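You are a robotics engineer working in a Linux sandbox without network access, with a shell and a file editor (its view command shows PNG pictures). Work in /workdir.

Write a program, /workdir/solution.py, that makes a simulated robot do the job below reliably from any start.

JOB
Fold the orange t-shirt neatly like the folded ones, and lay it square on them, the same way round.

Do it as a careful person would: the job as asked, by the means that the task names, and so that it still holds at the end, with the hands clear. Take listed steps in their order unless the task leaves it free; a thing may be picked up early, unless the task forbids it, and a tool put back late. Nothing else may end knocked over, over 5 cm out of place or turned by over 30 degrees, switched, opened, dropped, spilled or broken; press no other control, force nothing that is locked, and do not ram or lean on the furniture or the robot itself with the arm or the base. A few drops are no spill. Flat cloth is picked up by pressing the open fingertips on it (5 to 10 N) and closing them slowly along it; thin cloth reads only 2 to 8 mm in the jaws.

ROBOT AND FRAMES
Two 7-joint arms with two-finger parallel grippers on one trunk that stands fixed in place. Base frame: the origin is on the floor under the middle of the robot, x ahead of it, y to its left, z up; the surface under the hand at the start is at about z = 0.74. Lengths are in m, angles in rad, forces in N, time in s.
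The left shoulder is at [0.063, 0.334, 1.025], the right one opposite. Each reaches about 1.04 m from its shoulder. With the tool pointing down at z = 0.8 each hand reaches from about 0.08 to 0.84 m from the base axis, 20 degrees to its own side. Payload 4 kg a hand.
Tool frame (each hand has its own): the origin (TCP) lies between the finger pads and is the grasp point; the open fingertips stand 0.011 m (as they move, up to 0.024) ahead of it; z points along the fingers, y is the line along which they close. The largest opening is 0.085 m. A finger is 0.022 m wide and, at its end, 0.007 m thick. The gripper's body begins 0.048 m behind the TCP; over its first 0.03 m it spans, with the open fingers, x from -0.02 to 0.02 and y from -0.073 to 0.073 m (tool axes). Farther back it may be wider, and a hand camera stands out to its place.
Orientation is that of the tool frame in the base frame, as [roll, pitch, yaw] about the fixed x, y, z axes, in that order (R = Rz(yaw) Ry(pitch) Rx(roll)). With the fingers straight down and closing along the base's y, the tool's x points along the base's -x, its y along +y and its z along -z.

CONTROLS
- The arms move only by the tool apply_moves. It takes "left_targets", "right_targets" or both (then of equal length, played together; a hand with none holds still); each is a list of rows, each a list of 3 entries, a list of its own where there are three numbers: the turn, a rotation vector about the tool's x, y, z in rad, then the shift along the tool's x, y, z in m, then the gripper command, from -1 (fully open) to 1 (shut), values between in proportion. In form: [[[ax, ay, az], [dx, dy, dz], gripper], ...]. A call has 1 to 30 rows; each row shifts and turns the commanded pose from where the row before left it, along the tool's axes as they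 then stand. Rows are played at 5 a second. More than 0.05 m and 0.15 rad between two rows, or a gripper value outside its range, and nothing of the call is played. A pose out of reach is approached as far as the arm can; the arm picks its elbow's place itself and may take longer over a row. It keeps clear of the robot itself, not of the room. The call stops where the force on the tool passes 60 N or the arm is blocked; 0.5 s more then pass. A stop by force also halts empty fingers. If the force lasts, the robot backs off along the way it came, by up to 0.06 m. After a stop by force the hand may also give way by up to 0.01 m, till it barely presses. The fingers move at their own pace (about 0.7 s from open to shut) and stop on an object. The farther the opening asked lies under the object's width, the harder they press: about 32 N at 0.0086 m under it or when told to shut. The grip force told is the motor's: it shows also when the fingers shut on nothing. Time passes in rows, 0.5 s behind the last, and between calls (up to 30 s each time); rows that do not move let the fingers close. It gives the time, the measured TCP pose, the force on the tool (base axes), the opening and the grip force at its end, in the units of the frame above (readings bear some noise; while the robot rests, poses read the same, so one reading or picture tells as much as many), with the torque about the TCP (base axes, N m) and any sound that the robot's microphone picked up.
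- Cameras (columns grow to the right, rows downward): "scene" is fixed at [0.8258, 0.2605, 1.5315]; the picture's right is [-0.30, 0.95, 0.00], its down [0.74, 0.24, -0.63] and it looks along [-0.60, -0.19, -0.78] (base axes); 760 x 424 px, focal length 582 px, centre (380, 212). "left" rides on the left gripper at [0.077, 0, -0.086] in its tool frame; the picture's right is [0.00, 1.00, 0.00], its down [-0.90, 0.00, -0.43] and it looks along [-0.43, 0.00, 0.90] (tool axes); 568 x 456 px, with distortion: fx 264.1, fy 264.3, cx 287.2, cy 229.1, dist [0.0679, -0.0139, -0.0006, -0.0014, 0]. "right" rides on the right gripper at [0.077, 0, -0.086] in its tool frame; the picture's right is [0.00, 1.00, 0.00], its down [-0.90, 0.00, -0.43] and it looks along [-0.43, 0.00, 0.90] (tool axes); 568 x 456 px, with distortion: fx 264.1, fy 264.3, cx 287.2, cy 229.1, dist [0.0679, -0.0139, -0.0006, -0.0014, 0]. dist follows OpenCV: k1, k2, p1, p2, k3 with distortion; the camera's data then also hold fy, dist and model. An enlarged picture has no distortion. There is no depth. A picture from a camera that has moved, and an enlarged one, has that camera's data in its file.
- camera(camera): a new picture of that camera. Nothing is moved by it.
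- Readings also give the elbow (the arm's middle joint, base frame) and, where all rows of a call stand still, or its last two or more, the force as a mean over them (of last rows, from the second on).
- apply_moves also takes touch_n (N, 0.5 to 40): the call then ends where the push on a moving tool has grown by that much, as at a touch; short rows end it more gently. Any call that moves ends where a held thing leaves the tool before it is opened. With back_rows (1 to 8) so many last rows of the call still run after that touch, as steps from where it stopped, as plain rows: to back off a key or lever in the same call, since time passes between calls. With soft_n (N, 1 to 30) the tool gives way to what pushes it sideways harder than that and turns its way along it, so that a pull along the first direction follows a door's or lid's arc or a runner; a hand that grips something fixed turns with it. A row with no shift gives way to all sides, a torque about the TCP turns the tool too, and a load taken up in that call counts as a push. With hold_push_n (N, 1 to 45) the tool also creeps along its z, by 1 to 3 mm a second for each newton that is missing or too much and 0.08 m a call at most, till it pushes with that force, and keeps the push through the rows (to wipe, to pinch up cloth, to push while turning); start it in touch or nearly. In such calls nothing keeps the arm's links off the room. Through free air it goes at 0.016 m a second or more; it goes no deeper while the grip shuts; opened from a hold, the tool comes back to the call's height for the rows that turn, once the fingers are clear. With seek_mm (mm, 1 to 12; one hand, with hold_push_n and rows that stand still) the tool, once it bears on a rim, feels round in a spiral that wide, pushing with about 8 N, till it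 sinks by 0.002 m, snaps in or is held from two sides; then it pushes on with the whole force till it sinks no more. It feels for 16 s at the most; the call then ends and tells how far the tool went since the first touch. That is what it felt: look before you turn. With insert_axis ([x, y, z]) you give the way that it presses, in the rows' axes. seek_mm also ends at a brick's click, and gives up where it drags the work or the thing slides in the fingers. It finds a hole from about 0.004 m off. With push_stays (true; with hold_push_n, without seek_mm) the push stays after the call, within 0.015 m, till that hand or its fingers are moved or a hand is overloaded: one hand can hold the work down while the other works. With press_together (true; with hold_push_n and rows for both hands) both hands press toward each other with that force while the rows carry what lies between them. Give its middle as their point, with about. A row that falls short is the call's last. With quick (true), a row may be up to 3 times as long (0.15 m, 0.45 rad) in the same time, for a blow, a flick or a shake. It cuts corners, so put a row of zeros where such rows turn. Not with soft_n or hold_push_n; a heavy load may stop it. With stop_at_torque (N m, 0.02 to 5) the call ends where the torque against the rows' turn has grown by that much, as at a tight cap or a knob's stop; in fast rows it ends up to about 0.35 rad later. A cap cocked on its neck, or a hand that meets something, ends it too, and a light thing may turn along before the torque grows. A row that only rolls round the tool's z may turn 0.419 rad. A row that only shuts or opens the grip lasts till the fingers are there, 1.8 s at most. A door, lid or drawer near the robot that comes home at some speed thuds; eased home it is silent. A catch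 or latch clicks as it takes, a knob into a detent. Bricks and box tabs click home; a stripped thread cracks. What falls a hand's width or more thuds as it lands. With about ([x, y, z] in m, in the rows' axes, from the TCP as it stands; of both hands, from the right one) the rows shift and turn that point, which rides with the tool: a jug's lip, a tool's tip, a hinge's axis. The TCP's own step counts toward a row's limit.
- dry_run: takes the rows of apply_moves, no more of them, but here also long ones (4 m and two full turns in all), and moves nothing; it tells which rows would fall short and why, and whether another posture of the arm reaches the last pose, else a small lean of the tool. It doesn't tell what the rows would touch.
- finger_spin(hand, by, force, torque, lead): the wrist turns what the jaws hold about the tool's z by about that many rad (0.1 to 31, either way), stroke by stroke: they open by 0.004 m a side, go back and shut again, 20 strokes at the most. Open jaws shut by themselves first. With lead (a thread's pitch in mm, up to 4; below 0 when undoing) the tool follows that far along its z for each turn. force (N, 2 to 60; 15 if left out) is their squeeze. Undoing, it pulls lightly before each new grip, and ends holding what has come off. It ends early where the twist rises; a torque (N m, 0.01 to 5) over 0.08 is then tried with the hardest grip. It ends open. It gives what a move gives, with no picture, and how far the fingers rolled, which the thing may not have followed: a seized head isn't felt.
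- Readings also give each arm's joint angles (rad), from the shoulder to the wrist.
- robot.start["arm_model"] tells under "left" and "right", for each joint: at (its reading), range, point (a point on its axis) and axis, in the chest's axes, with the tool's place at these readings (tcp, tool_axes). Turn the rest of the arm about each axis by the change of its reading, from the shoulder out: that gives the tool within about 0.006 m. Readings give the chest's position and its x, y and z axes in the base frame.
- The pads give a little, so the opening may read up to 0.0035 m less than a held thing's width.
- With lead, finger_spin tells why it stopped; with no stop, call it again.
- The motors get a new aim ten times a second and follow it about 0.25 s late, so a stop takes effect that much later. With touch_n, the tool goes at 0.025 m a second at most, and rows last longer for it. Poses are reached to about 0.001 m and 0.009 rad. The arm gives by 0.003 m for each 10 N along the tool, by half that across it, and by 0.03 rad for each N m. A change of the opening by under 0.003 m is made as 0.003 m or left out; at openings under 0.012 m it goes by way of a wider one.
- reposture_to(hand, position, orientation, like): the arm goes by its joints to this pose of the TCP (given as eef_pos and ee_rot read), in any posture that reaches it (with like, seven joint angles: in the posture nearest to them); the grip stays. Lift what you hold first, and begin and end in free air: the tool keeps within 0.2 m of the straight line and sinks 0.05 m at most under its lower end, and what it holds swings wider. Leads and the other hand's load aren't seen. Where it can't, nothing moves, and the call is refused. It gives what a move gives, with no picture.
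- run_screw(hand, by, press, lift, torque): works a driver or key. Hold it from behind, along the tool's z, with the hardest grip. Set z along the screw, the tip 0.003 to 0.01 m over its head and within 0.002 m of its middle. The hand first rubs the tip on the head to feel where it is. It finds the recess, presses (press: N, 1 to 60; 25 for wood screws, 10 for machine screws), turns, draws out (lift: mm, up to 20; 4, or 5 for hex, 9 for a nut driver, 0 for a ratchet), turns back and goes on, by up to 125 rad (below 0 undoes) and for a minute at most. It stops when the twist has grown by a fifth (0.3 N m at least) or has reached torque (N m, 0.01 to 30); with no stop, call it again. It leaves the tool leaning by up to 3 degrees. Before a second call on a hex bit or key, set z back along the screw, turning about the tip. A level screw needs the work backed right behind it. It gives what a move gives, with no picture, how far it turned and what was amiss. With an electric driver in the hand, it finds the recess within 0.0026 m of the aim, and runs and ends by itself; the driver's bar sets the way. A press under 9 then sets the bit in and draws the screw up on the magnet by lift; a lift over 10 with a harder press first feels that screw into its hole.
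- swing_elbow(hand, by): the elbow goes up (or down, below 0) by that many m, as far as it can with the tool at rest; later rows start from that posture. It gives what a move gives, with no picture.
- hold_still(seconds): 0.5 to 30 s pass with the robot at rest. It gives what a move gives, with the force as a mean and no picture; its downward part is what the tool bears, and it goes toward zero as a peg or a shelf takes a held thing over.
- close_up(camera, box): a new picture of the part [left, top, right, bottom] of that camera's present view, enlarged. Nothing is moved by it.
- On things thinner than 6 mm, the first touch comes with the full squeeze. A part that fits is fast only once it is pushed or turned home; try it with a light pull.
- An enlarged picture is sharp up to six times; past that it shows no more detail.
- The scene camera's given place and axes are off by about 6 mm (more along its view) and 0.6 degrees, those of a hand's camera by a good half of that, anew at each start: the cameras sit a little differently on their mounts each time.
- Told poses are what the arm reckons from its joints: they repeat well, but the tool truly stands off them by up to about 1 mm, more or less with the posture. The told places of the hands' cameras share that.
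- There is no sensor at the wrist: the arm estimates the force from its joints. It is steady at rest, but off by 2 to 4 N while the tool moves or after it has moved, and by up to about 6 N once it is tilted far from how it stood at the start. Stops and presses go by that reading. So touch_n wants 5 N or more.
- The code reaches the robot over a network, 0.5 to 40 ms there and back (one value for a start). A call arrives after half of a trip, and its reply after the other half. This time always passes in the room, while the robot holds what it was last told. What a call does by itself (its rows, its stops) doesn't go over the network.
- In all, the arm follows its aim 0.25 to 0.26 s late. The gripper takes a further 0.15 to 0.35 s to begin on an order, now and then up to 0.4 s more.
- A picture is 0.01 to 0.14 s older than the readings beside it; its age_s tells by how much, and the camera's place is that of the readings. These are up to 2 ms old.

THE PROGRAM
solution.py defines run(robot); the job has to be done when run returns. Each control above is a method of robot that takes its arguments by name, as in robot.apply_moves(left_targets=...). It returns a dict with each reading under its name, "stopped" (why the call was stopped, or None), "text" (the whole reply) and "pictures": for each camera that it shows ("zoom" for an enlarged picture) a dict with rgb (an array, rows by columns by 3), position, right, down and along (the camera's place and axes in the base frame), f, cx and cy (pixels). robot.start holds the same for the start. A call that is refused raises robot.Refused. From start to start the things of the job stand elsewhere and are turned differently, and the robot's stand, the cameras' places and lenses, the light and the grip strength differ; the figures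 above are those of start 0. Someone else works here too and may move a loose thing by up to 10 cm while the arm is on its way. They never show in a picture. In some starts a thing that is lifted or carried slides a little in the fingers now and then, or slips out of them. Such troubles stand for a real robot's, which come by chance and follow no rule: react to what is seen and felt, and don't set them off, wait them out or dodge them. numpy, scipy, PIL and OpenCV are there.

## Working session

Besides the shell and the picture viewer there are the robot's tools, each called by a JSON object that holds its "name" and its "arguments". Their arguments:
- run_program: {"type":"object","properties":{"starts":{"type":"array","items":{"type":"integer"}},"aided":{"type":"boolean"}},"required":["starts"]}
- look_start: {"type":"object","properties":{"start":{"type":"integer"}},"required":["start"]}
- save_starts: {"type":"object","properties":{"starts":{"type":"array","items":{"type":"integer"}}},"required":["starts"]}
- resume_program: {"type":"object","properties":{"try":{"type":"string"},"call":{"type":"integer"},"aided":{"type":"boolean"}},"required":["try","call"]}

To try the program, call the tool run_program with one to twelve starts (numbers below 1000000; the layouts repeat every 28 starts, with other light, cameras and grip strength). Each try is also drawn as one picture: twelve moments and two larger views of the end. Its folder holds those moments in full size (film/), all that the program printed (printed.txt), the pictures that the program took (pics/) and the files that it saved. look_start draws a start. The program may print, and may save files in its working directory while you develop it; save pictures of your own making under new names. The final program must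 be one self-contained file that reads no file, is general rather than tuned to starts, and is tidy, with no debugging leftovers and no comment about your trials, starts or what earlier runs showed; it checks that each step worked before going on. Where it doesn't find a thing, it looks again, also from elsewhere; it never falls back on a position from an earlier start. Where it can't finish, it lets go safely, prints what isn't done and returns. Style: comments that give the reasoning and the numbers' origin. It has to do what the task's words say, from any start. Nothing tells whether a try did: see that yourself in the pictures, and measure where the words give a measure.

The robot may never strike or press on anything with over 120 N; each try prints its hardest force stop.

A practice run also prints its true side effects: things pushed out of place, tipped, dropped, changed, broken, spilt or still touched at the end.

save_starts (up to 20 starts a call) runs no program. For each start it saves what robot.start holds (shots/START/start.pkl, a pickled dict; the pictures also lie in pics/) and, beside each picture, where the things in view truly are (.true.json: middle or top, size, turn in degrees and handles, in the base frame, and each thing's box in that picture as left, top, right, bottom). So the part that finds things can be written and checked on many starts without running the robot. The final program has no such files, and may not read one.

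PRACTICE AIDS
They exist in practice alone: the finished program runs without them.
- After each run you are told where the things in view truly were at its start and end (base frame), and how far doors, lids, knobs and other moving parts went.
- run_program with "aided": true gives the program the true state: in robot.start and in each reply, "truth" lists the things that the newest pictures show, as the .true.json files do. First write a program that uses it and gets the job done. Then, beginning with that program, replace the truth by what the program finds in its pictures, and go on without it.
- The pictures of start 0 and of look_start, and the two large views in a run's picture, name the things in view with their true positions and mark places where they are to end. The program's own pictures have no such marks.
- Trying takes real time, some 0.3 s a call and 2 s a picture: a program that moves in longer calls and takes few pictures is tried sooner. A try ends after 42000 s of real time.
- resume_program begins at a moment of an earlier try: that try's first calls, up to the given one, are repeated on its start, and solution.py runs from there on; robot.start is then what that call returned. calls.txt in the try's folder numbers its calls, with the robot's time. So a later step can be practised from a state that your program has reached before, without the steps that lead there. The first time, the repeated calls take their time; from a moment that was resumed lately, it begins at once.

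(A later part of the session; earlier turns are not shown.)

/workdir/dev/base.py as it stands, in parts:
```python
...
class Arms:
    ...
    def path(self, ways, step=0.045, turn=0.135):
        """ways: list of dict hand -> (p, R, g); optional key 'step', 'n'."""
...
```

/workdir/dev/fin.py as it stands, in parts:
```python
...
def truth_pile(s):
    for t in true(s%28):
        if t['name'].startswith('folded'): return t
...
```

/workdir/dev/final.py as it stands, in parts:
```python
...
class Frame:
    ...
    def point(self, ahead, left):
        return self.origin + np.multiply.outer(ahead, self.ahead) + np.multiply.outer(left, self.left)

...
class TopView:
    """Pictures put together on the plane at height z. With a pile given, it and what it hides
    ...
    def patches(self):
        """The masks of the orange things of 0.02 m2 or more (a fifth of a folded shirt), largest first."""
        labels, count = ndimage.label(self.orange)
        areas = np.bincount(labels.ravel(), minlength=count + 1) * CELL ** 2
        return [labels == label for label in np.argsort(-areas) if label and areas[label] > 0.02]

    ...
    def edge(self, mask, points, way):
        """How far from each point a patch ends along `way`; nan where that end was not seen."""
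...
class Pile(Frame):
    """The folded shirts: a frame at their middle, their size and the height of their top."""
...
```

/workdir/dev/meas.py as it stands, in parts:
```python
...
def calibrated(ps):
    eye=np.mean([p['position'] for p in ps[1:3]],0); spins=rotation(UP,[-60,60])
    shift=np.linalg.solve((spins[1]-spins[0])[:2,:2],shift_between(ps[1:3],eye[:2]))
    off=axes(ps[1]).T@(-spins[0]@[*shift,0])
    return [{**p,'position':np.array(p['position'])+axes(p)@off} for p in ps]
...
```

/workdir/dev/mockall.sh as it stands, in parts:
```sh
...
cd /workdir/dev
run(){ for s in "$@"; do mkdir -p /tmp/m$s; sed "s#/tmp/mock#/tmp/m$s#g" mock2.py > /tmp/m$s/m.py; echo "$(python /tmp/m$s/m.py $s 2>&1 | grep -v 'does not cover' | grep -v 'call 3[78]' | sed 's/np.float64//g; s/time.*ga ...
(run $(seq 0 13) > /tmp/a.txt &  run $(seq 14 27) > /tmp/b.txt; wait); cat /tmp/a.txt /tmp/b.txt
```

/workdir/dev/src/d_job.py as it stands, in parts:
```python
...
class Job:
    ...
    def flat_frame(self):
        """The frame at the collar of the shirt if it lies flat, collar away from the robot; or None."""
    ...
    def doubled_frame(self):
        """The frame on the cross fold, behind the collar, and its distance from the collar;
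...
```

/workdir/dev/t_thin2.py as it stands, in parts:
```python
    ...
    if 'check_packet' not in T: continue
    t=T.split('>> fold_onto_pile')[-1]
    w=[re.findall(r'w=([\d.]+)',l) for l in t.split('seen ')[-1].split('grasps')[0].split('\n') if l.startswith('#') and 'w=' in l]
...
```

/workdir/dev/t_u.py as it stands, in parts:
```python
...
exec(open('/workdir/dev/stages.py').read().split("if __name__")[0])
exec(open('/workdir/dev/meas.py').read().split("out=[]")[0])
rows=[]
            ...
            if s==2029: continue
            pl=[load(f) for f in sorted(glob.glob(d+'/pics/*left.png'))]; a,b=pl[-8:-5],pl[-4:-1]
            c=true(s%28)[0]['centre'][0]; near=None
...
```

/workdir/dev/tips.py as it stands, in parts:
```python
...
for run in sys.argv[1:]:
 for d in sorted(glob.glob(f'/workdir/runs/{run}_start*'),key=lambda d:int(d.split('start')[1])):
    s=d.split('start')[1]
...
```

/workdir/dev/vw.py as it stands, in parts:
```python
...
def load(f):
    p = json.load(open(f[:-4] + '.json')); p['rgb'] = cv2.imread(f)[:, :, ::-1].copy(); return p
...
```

View /workdir/v/p3.jpg

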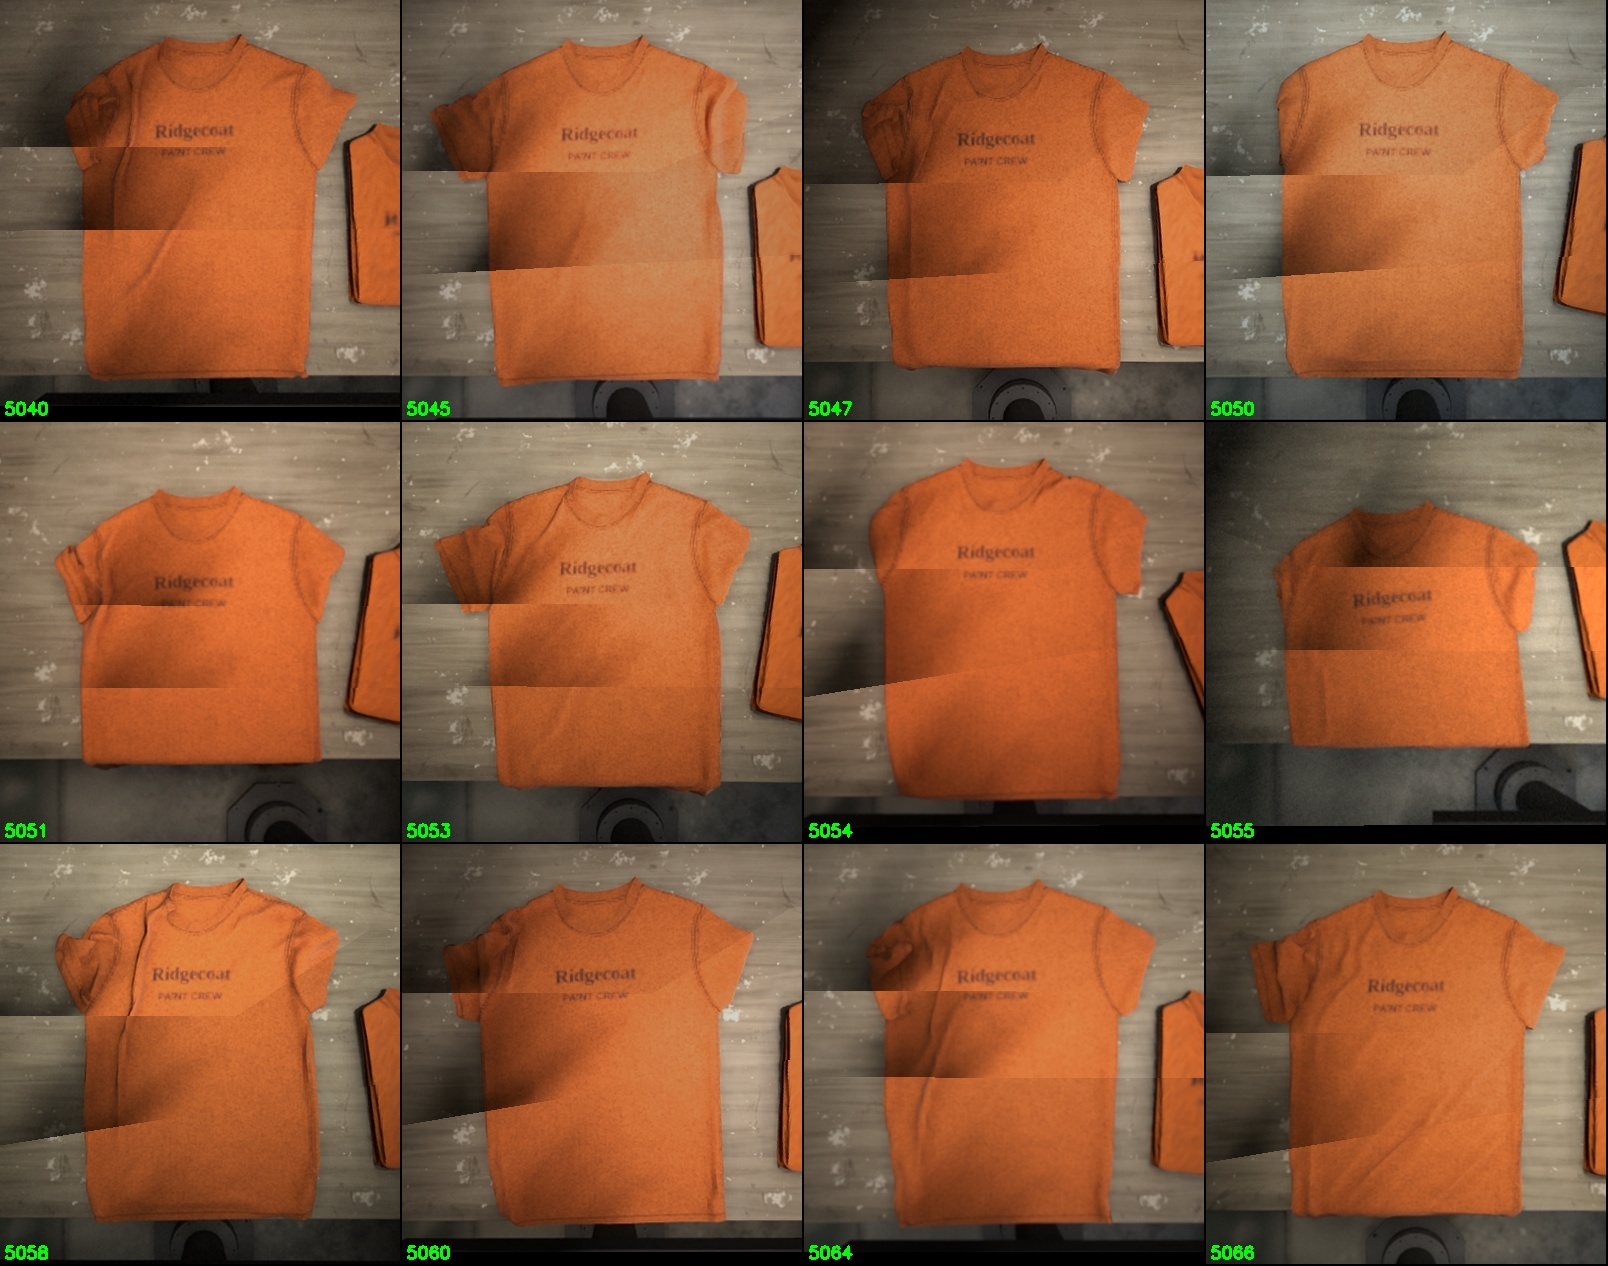

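View /workdir/v/p2.jpg

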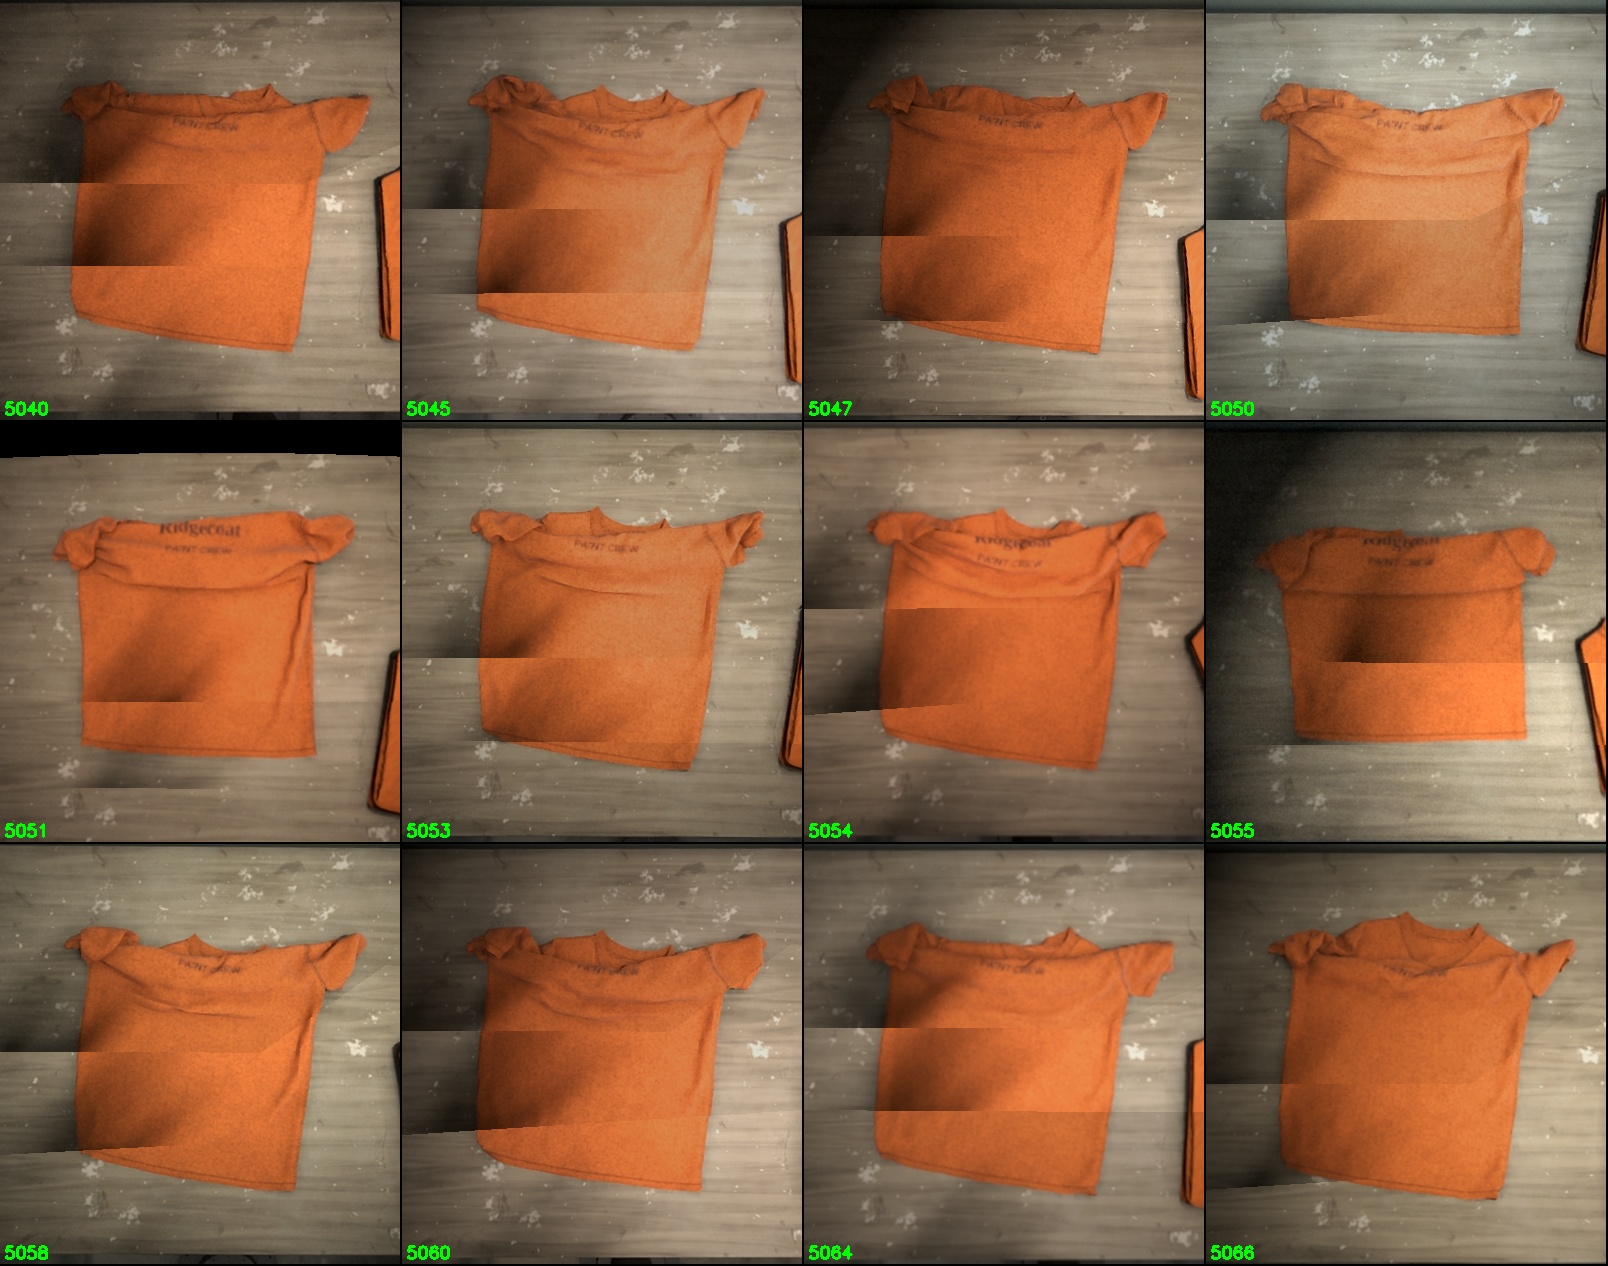

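```bash
cd /workdir; for d in runs/042_start* runs/039_start*; do echo "$(basename $d) $(awk '/>> lay_flat/{f=1} f&&/apply1[0-9].*w=0.00/{print; exit}' $d/log.txt | grep -o 'w=[0-9.]*' | tr '\n' ' ') $(awk '/>> lay_flat/{f=1} f&&/grasps/{print; exit}' $d/log.txt | sed 's/np.float64//g' | cut -c10-120) $(grep option $d/log.txt | head -4 | awk '{print $NF}' | sed -n '1p;3p' | tr '\n' ' ')"; done; awk '/>> lay_flat/{f=1} />> double/{f=0} f' runs/042_start4062/log.txt | grep '  T ' | cut -c1-520 | sed -n '1p;4,9p'
```

```text
042_start4062 w=0.0049 w=0.0027   {'left': ([0.552, 0.39], 0, 0, (0.0)), 'right': ([0.478, 0.016], 0, 0, (0.0))} 0.322 0.33 
042_start4064 w=0.0036 w=0.004   {'left': ([0.45, 0.342], 0, 0, (0.0)), 'right': ([0.434, -0.072], 0, 0, (0.0))} 0.329 0.331 
042_start4066 w=0.0036 w=0.0036   {'left': ([0.492, 0.408], 0, 0, (0.0)), 'right': ([0.47, 0.006], 0, 0, (0.0))} 0.333 0.333 
042_start4071 w=0.0032 w=0.004   {'left': ([0.586, 0.586], 0, 0, (0.0)), 'right': ([0.582, 0.178], 0, 9, (0.0))} 0.326 0.33 
042_start4072 w=0.0028 w=0.0043   {'left': ([0.428, 0.29], 0, 0, (0.0)), 'right': ([0.396, -0.1], 0, 0, (0.0))} 0.329 0.346 
042_start4074 w=0.0053 w=0.0031   {'left': ([0.436, 0.282], 0, 0, (0.0)), 'right': ([0.376, -0.078], 0, 0, (0.0))} 0.327 0.331 
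042_start4075 w=0.0032 w=0.004   {'left': ([0.536, 0.744], 0, 0, (0.0)), 'right': ([0.532, 0.332], 12, 33, (0.0))} 0.333 0.337 
042_start4078 w=0.0032 w=0.0039   {'left': ([0.468, 0.298], 0, 0, (0.0)), 'right': ([0.406, -0.09], 0, 0, (0.0))} 0.325 0.331 
042_start4079 w=0.0037 w=0.0037   {'left': ([0.446, 0.602], 0, 0, (0.0)), 'right': ([0.45, 0.206], 0, 0, (0.0))} 0.321 0.334 
042_start4082 w=0.0032 w=0.0036   {'left': ([0.436, 0.298], 0, 0, (0.0)), 'right': ([0.362, -0.068], 0, 0, (0.0))} 0.326 0.328 
042_start4085 w=0.0035 w=0.0035   {'left': ([0.538, 0.384], 0, 0, (0.0)), 'right': ([0.528, -0.02], 0, 0, (0.0))} 0.324 0.334 
042_start4087 w=0.0033 w=0.0045   {'left': ([0.482, 0.444], 0, 0, (0.0)), 'right': ([0.416, 0.068], 0, 0, (0.0))} 0.322 0.339 
039_start4032 w=0.0028 w=0.0052   {'left': ([0.43, 0.396], 0, 0, (0.0)), 'right': ([0.364, 0.014], 0, 0, (0.0))} 0.324 0.342 
039_start4033 w=0.0027 w=0.0031   {'left': ([0.438, 0.394], 0, 0, (0.0)), 'right': ([0.358, 0.016], 0, 0, (0.0))} 0.315 0.331 
039_start4035 w=0.0036 w=0.0023   {'left': ([0.484, 0.378], 0, 0, (0.0)), 'right': ([0.416, 0.018], 0, 0, (0.0))} 0.322 0.337 
039_start4037 w=0.0036 w=0.0052   {'left': ([0.486, 0.368], 0, 0, (0.0)), 'right': ([0.414, -0.014], 0, 0, (0.0))} 0.33 0.336 
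039_start4040 w=0.0052 w=0.0036   {'left': ([0.478, 0.428], 0, 0, (0.0)), 'right': ([0.416, 0.04], 0, 0, (0.0))} 0.323 0.341 
039_start4046 w=0.0032 w=0.0045   {'left': ([0.432, 0.304], 0, 0, (0.0)), 'right': ([0.356, -0.08], 0, 0, (0.0))} 0.326 0.325 
039_start4047 w=0.0034 w=0.0042   {'left': ([0.542, 0.776], 0, 0, (0.0)), 'right': ([0.486, 0.382], 18, 36, (0.0))} 0.335 0.326 
039_start4049 w=0.0032 w=0.0036   {'left': ([0.434, 0.38], 0, 0, (0.0)), 'right': ([0.372, -0.002], 0, 0, (0.0))} 0.316 0.332 
039_start4051   
039_start4053 w=0.0051 w=0.0029   {'left': ([0.426, 0.298], 0, 0, (0.0)), 'right': ([0.36, -0.068], 0, 0, (0.0))} 0.324 0.332 
039_start4055 w=0.0032 w=0.0051   {'left': ([0.436, 0.362], 0, 0, (0.0)), 'right': ([0.362, -0.014], 0, 0, (0.0))} 0.341 0.343 
039_start4058 w=0.0039 w=0.0023   {'left': ([0.542, 0.292], 0, 0, (0.0)), 'right': ([0.478, -0.09], 0, 0, (0.0))} 0.32 0.332 
       T {'centre': [0.805, 0.173, 0.753], 'corners': [[0.961, 0.424, 0.761], [0.528, 0.387, 0.781], [0.462, 0.015, 0.771], [0.983, -0.127, 0.741]], 'top_z': 0.801, 'own_corners': [[0.581, 0.392, 0.77], [0.477, 0.016, 0.769], [0.946, -0.129, 0.741], [0.935, 0.366, 0.8]], 'lies_open': 0.65, 'neck': [0.937, 0.118, 0.742]}
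       T {'centre': [0.6, 0.12, 0.745], 'corners': [[0.812, -0.169, 0.746], [0.805, 0.384, 0.746], [0.255, 0.302, 0.761], [0.253, -0.085, 0.766]], 'top_z': 0.785, 'own_corners': [[0.287, 0.303, 0.757], [0.265, -0.078, 0.764], [0.806, -0.131, 0.741], [0.794, 0.327, 0.762]], 'lies_open': 0.86, 'neck': [0.9, 0.126, 0.742]}
       T {'centre': [0.603, 0.119, 0.741], 'corners': [[0.812, -0.169, 0.746], [0.805, 0.384, 0.746], [0.273, 0.309, 0.685], [0.303, -0.116, 0.703]], 'top_z': 0.779, 'own_corners': [[0.304, 0.296, 0.67], [0.305, -0.112, 0.676], [0.806, -0.131, 0.741], [0.794, 0.327, 0.762]], 'lies_open': 0.81, 'neck': [0.9, 0.126, 0.742]}
       T {'centre': [0.603, 0.119, 0.741], 'corners': [[0.812, -0.169, 0.746], [0.805, 0.384, 0.746], [0.274, 0.309, 0.685], [0.303, -0.116, 0.703]], 'top_z': 0.779, 'own_corners': [[0.305, 0.296, 0.67], [0.305, -0.112, 0.676], [0.806, -0.131, 0.741], [0.794, 0.327, 0.762]], 'lies_open': 0.81, 'neck': [0.9, 0.126, 0.742]}
```

```bash
cd /workdir; cat > dev/wid.py <<'E'
import sys,re
exec(open('/workdir/dev/meas.py').read().split("out=[]")[0])
for run in sys.argv[1:]:
 for d in sorted(glob.glob(f'/workdir/runs/{run}_start*'),key=lambda d:int(d.split('start')[1])):
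    s=int(d.split('start')[1]); T=open(d+'/log.txt').read() if os.path.exists(d+'/log.txt') else ''
    fs=sorted(glob.glob(d+'/pics/*left.png'))
    if len(fs)<22: continue
    P=truth_pile(s); pile=Pile(P['centre'][:2],P['yaw']+90,0.356,0.276,0.773)
    pl=calibrated([load(f) for f in fs]); i0=6 if run<'039' else 8
    def job(K):
        j=Job.__new__(Job); j.pile=pile; ps=pl[i0+4*(K-1):][:3]; j.view=TopView(ps,pile=pile); j.shirt=j.view.patches()[0]; j.near=0.2; return j
    try:
        j=job(3); fr=j.flat_frame(); e=lambda a,sd:np.nanmedian(j.view.edge(j.shirt,fr.point(np.linspace(a-0.02,a+0.02,5),0),sd*fr.left))
        sh=j.view.edge(j.shirt,fr.point(0,np.array([0.141,-0.141])),fr.ahead)
        o=f"{run} {s} L{s%28:2} flat h {fr.heading:4.1f} edges {e(-.356,1)*1e3:.0f} {e(-.356,-1)*1e3:.0f} w {(e(-.356,1)+e(-.356,-1))*1e3:.0f} sh {sh[0]*1e3:.0f} {sh[1]*1e3:.0f}"
        j=job(4); fr,length=j.doubled_frame(); sh=j.view.edge(j.shirt,fr.point(0,np.array([0.141,-0.141])),fr.ahead)-length
        o+=f" | doubled h {fr.heading:4.1f} edges {e(.035,1)*1e3:.0f} {e(.035,-1)*1e3:.0f} w {(e(.035,1)+e(.035,-1))*1e3:.0f} sh {sh[0]*1e3:.0f} {sh[1]*1e3:.0f} diff {(sh[1]-sh[0])*1e3:3.0f}"
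    except Exception as x: print(run,s,'err',x); continue
    if T:
        L=T[T.index('>> double'):T.index('>> fold_onto_pile')]; ls=[l for l in L.split('\n') if 'w=0.00' in l]
        o+=' | '+' '.join(re.findall(r'w=([0-9.]*)',ls[0]))+' Fy '+' '.join(x.split(',')[1] for x in re.findall(r'F=\[(.*?)\]',ls[1]))+' w '+' '.join(re.findall(r'w=([0-9.]*)',ls[-1]))
    print(o)
E
(python dev/wid.py 038 039 > /tmp/w1 & python dev/wid.py 042 043 > /tmp/w2; wait); cat /tmp/w1 /tmp/w2
```

```text
038 3026 L 2 flat h -1.2 edges 238 237 w 474 sh -35 -27 | doubled h  0.0 edges 246 247 w 492 sh -37 -27 diff  10
038 3028 L 4 flat h  1.1 edges 239 238 w 476 sh -36 -24 | doubled h  0.4 edges 244 245 w 488 sh -34 -24 diff  10
038 3030 L 6 flat h  0.5 edges 241 240 w 480 sh -34 -32 | doubled h  0.8 edges 244 243 w 486 sh -33 -33 diff   0
038 3031 L 7 flat h -0.7 edges 240 237 w 476 sh -37 -28 | doubled h  0.0 edges 245 242 w 486 sh -34 -27 diff   7
038 3033 L 9 flat h  0.5 edges 237 234 w 470 sh -33 -34 | doubled h  0.8 edges 244 237 w 480 sh -34 -27 diff   7
038 3034 L10 flat h -0.1 edges 234 233 w 466 sh -35 -25 | doubled h  1.0 edges 243 240 w 482 sh -41 -33 diff   8
038 3035 L11 flat h -1.1 edges 240 237 w 476 sh -35 -29 | doubled h  0.0 edges 243 nan w nan sh -34 -29 diff   5
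038 3036 L12 flat h -1.4 edges 229 226 w 454 sh -39 -32 | doubled h  0.0 edges 231 232 w 462 sh -44 -28 diff  16
038 3037 L13 flat h -1.7 edges 232 227 w 458 sh -43 -27 | doubled h  0.0 edges 226 243 w 468 sh -43 -23 diff  20
038 3040 L16 flat h -1.9 edges 237 232 w 468 sh -39 -31 | doubled h -1.8 edges 235 252 w 486 sh -46 -26 diff  20
038 3042 L18 flat h -0.8 edges 233 230 w 462 sh -44 -28 | doubled h -1.0 edges 238 243 w 480 sh -38 -25 diff  13
038 3044 L20 flat h  0.1 edges 240 237 w 476 sh -37 -31 | doubled h  0.0 edges 245 248 w 492 sh -33 -29 diff   4
039 4032 L 0 flat h -0.4 edges 237 232 w 468 sh -37 -34 | doubled h  0.0 edges 231 260 w 490 sh -46 -27 diff  19 | 0.0032 0.0041 Fy  0.3  -2.5 w 0.0032 0.0041
039 4033 L 1 flat h  1.3 edges 237 234 w 470 sh -37 -30 | doubled h  0.7 edges 242 239 w 480 sh -40 -27 diff  13 | 0.0037 0.0031 Fy  -2.4  -1.0 w 0.0031 0.0027
039 4035 L 3 flat h -0.1 edges 239 232 w 470 sh -38 -29 | doubled h -0.8 edges 238 243 w 480 sh -34 -20 diff  14 | 0.0032 0.0029 Fy  -0.2  -1.2 w 0.0029 0.0029
039 4037 L 5 flat h  2.0 edges 231 232 w 462 sh -41 -30 | doubled h -0.5 edges 245 236 w 480 sh -32 -27 diff   5 | 0.0036 0.0036 Fy  1.1  0.4 w 0.0032 0.0032
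039 4040 L 8 flat h  0.3 edges 230 227 w 456 sh -37 -26 | doubled h -1.3 edges 229 246 w 474 sh -43 -23 diff  20 | 0.006 0.0028 Fy  -0.9  -2.3 w 0.0041 0.0028
039 4046 L14 flat h -0.3 edges 239 236 w 474 sh -35 -27 | doubled h  0.6 edges 256 235 w 490 sh -32 -33 diff  -1 | 0.0035 0.0035 Fy  -0.2  0.3 w 0.0035 0.0035
039 4047 L15 flat h  2.0 edges 246 243 w 488 sh -30 -28 | doubled h  0.5 edges 258 nan w nan sh -31 -39 diff  -8 | 0.0034 0.0046 Fy  -0.2  0.3 w 0.0034 0.0034
039 4049 L17 flat h -1.6 edges 232 228 w 459 sh -44 -31 | doubled h  0.0 edges 234 235 w 468 sh -41 -27 diff  14 | 0.0032 0.004 Fy  -1.0  2.3 w 0.0032 0.0036
039 4053 L21 flat h  0.7 edges 238 237 w 474 sh -38 -28 | doubled h  0.8 edges 246 241 w 486 sh -37 -28 diff   9 | 0.0036 0.0029 Fy  0.6  -0.5 w 0.0036 0.0029
039 4055 L23 flat h  1.1 edges 233 231 w 463 sh -51 -23 | doubled h  0.0 edges 252 227 w 478 sh -31 -31 diff   0 | 0.0032 0.0038 Fy  0.1  0.2 w 0.0032 0.0038
039 4058 L26 flat h -0.9 edges 247 240 w 486 sh -38 -24 | doubled h  0.0 edges 258 241 w 498 sh -40 -26 diff  14 | 0.0044 0.0037 Fy  -1.1  -1.3 w 0.0039 0.0037
042 4062 L 2 flat h  1.6 edges 233 230 w 462 sh -32 -30 | doubled h  0.0 edges 239 236 w 474 sh -35 -27 diff   8 | 0.0042 0.0042 Fy  -3.0  2.9 w 0.0042 0.0034
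042 4064 L 4 flat h  0.1 edges 239 232 w 470 sh -33 -29 | doubled h  1.9 edges 248 237 w 484 sh -32 -29 diff   3 | 0.0036 0.0036 Fy  -1.6  2.0 w 0.0036 0.0036
042 4066 L 6 flat h  0.5 edges 239 233 w 471 sh -33 -27 | doubled h  1.0 edges 254 230 w 483 sh -31 -34 diff  -3 | 0.0048 0.0031 Fy  -0.8  -0.7 w 0.0043 0.0031
042 4071 L11 flat h -2.3 edges 236 232 w 467 sh -35 -33 | doubled h  0.0 edges 237 242 w 478 sh -36 -30 diff   6 | 0.004 0.004 Fy  -1.4  1.0 w 0.0036 0.0036
042 4072 L12 flat h -1.6 edges 243 231 w 473 sh -37 -35 | doubled h  0.0 edges 239 249 w 487 sh -43 -25 diff  18 | 0.0041 0.0028 Fy  0.7  -0.3 w 0.0041 0.0024
042 4074 L14 flat h -1.5 edges 238 234 w 471 sh -33 -31 | doubled h  0.5 edges 251 240 w 490 sh -33 -28 diff   5 | 0.0036 0.0039 Fy  -0.8  0.1 w 0.0031 0.0036
042 4075 L15 flat h  2.3 edges 240 238 w 477 sh -36 -37 | doubled h  0.0 edges 239 nan w nan sh -34 -30 diff   4 | 0.0045 0.0032 Fy  -2.2  0.1 w 0.0035 0.0032
042 4078 L18 flat h -0.5 edges 236 235 w 470 sh -39 -27 | doubled h  0.5 edges 247 234 w 480 sh -33 -28 diff   5 | 0.0037 0.0032 Fy  -2.7  0.5 w 0.0037 0.0028
042 4079 L19 flat h -0.5 edges 238 237 w 474 sh -36 -32 | doubled h  0.0 edges 242 240 w 481 sh -40 -28 diff  12 | 0.0031 0.0031 Fy  -0.4  -0.5 w 0.0031 0.0031
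042 4082 L22 flat h -0.8 edges 235 228 w 462 sh -43 -29 | doubled h  0.6 edges 247 240 w 486 sh -35 -32 diff   3 | 0.0032 0.0032 Fy  0.7  2.1 w 0.0032 0.0032
042 4085 L25 flat h -0.9 edges 238 235 w 472 sh -33 -32 | doubled h  0.0 edges 240 241 w 480 sh -36 -28 diff   8 | 0.0041 0.0032 Fy  0.7  1.8 w 0.0041 0.0032
042 4087 L27 flat h -1.8 edges 234 230 w 463 sh -38 -30 | doubled h -1.6 edges 227 256 w 482 sh -41 -24 diff  17 | 0.0036 0.0036 Fy  -1.3  0.5 w 0.0036 0.0033
043 5040 L 0 flat h -1.6 edges 233 231 w 463 sh -41 -30 | doubled h  0.4 edges 240 243 w 482 sh -39 -25 diff  14
043 5045 L 5 flat h  0.3 edges 236 232 w 467 sh -38 -31 | doubled h -1.1 edges 238 240 w 477 sh -41 -29 diff  12
043 5047 L 7 flat h  0.1 edges 236 235 w 470 sh -32 -31 | doubled h  0.5 edges 240 232 w 471 sh -36 -29 diff   7
043 5050 L10 flat h -1.1 edges 242 239 w 480 sh -37 -30 | doubled h  0.0 edges 246 247 w 492 sh -36 -27 diff   9
043 5051 L11 flat h  0.6 edges 238 236 w 473 sh -36 -28 | doubled h  0.6 edges 247 nan w nan sh -33 -30 diff   3
043 5053 L13 flat h -0.4 edges 235 230 w 464 sh -36 -30 | doubled h -1.9 edges 218 260 w 477 sh -51 -22 diff  29
043 5054 L14 flat h -0.9 edges 236 231 w 466 sh -32 -31 | doubled h  0.0 edges 236 243 w 478 sh -39 -28 diff  11
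043 5055 L15 flat h  4.0 edges 239 235 w 473 sh -34 -32 | doubled h  0.0 edges 234 nan w nan sh -37 -29 diff   8
043 5058 L18 flat h -1.1 edges 232 227 w 458 sh -43 -29 | doubled h -2.6 edges 220 251 w 470 sh -52 -25 diff  27
043 5060 L20 flat h  1.5 edges 240 239 w 478 sh -40 -23 | doubled h  0.0 edges 248 247 w 494 sh -32 -27 diff   5
043 5064 L24 flat h -0.0 edges 232 235 w 466 sh -36 -24 | doubled h  0.9 edges 247 240 w 486 sh -34 -28 diff   6
043 5066 L26 flat h -2.2 edges 236 234 w 469 sh -40 -27 | doubled h -0.5 edges 243 238 w 480 sh -37 -21 diff  16/workdir/dev/wid.py:13: RuntimeWarning: All-NaN slice encountered
  j=job(3); fr=j.flat_frame(); e=lambda a,sd:np.nanmedian(j.view.edge(j.shirt,fr.point(np.linspace(a-0.02,a+0.02,5),0),sd*fr.left))
/workdir/dev/wid.py:13: RuntimeWarning: All-NaN slice encountered
  j=job(3); fr=j.flat_frame(); e=lambda a,sd:np.nanmedian(j.view.edge(j.shirt,fr.point(np.linspace(a-0.02,a+0.02,5),0),sd*fr.left))
```

```bash
cd /workdir; ls; ls dev dev/src dev/old; wc -l solution.py dev/src/*; cmp solution.py dev/final.py && echo same; ls runs | tail -15
```

```text
dev
pics
runs
shots
solution.py
start0
v
dev:
base.py
build.sh
col.py
col2.py
corn.py
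dbg2029.py
devrun.py
doub2.py
e1.py
e2.py
e3.py
e4.py
e5.py
e6.py
ed.py
evalset.py
evsum.py
fin.py
fin2.py
final.py
gap.py
hang.py
hm.py
hm2.py
hooks.py
lean.py
legs.py
lg.sh
look_only.py
m12.py
masks.pkl
meas.py
mkmasks.py
mkset.py
mock.py
mock2.py
mockall.sh
old
one.py
pinches.py
prof.pkl
prof.py
prof2.py
prof3.py
prof4.py
res.py
scenes.py
set.pkl
show.sh
showset.py
smoke.py
src
stages.py
t1.py
t5.py
t6.py
t_55.py
t_h.py
t_h2.py
t_h3.py
t_thin.py
t_thin2.py
t_u.py
tips.py
top.py
trace.py
u.pkl
var.py
var_cal.py
var_dbg.py
var_res.py
vw.py
wid.py

dev/old:
src_025
src_026
src_030
src_035
src_036
src_038
src_039
src_042
src_043
src_strip

dev/src:
a_head.py
b_arms.py
c_see.py
d_job.py
  1103 solution.py
    75 dev/src/a_head.py
   215 dev/src/b_arms.py
   263 dev/src/c_see.py
   550 dev/src/d_job.py
  2206 total
same
042_start4082
042_start4085
042_start4087
043_start5040
043_start5045
043_start5047
043_start5050
043_start5051
043_start5053
043_start5054
043_start5055
043_start5058
043_start5060
043_start5064
043_start5066
```

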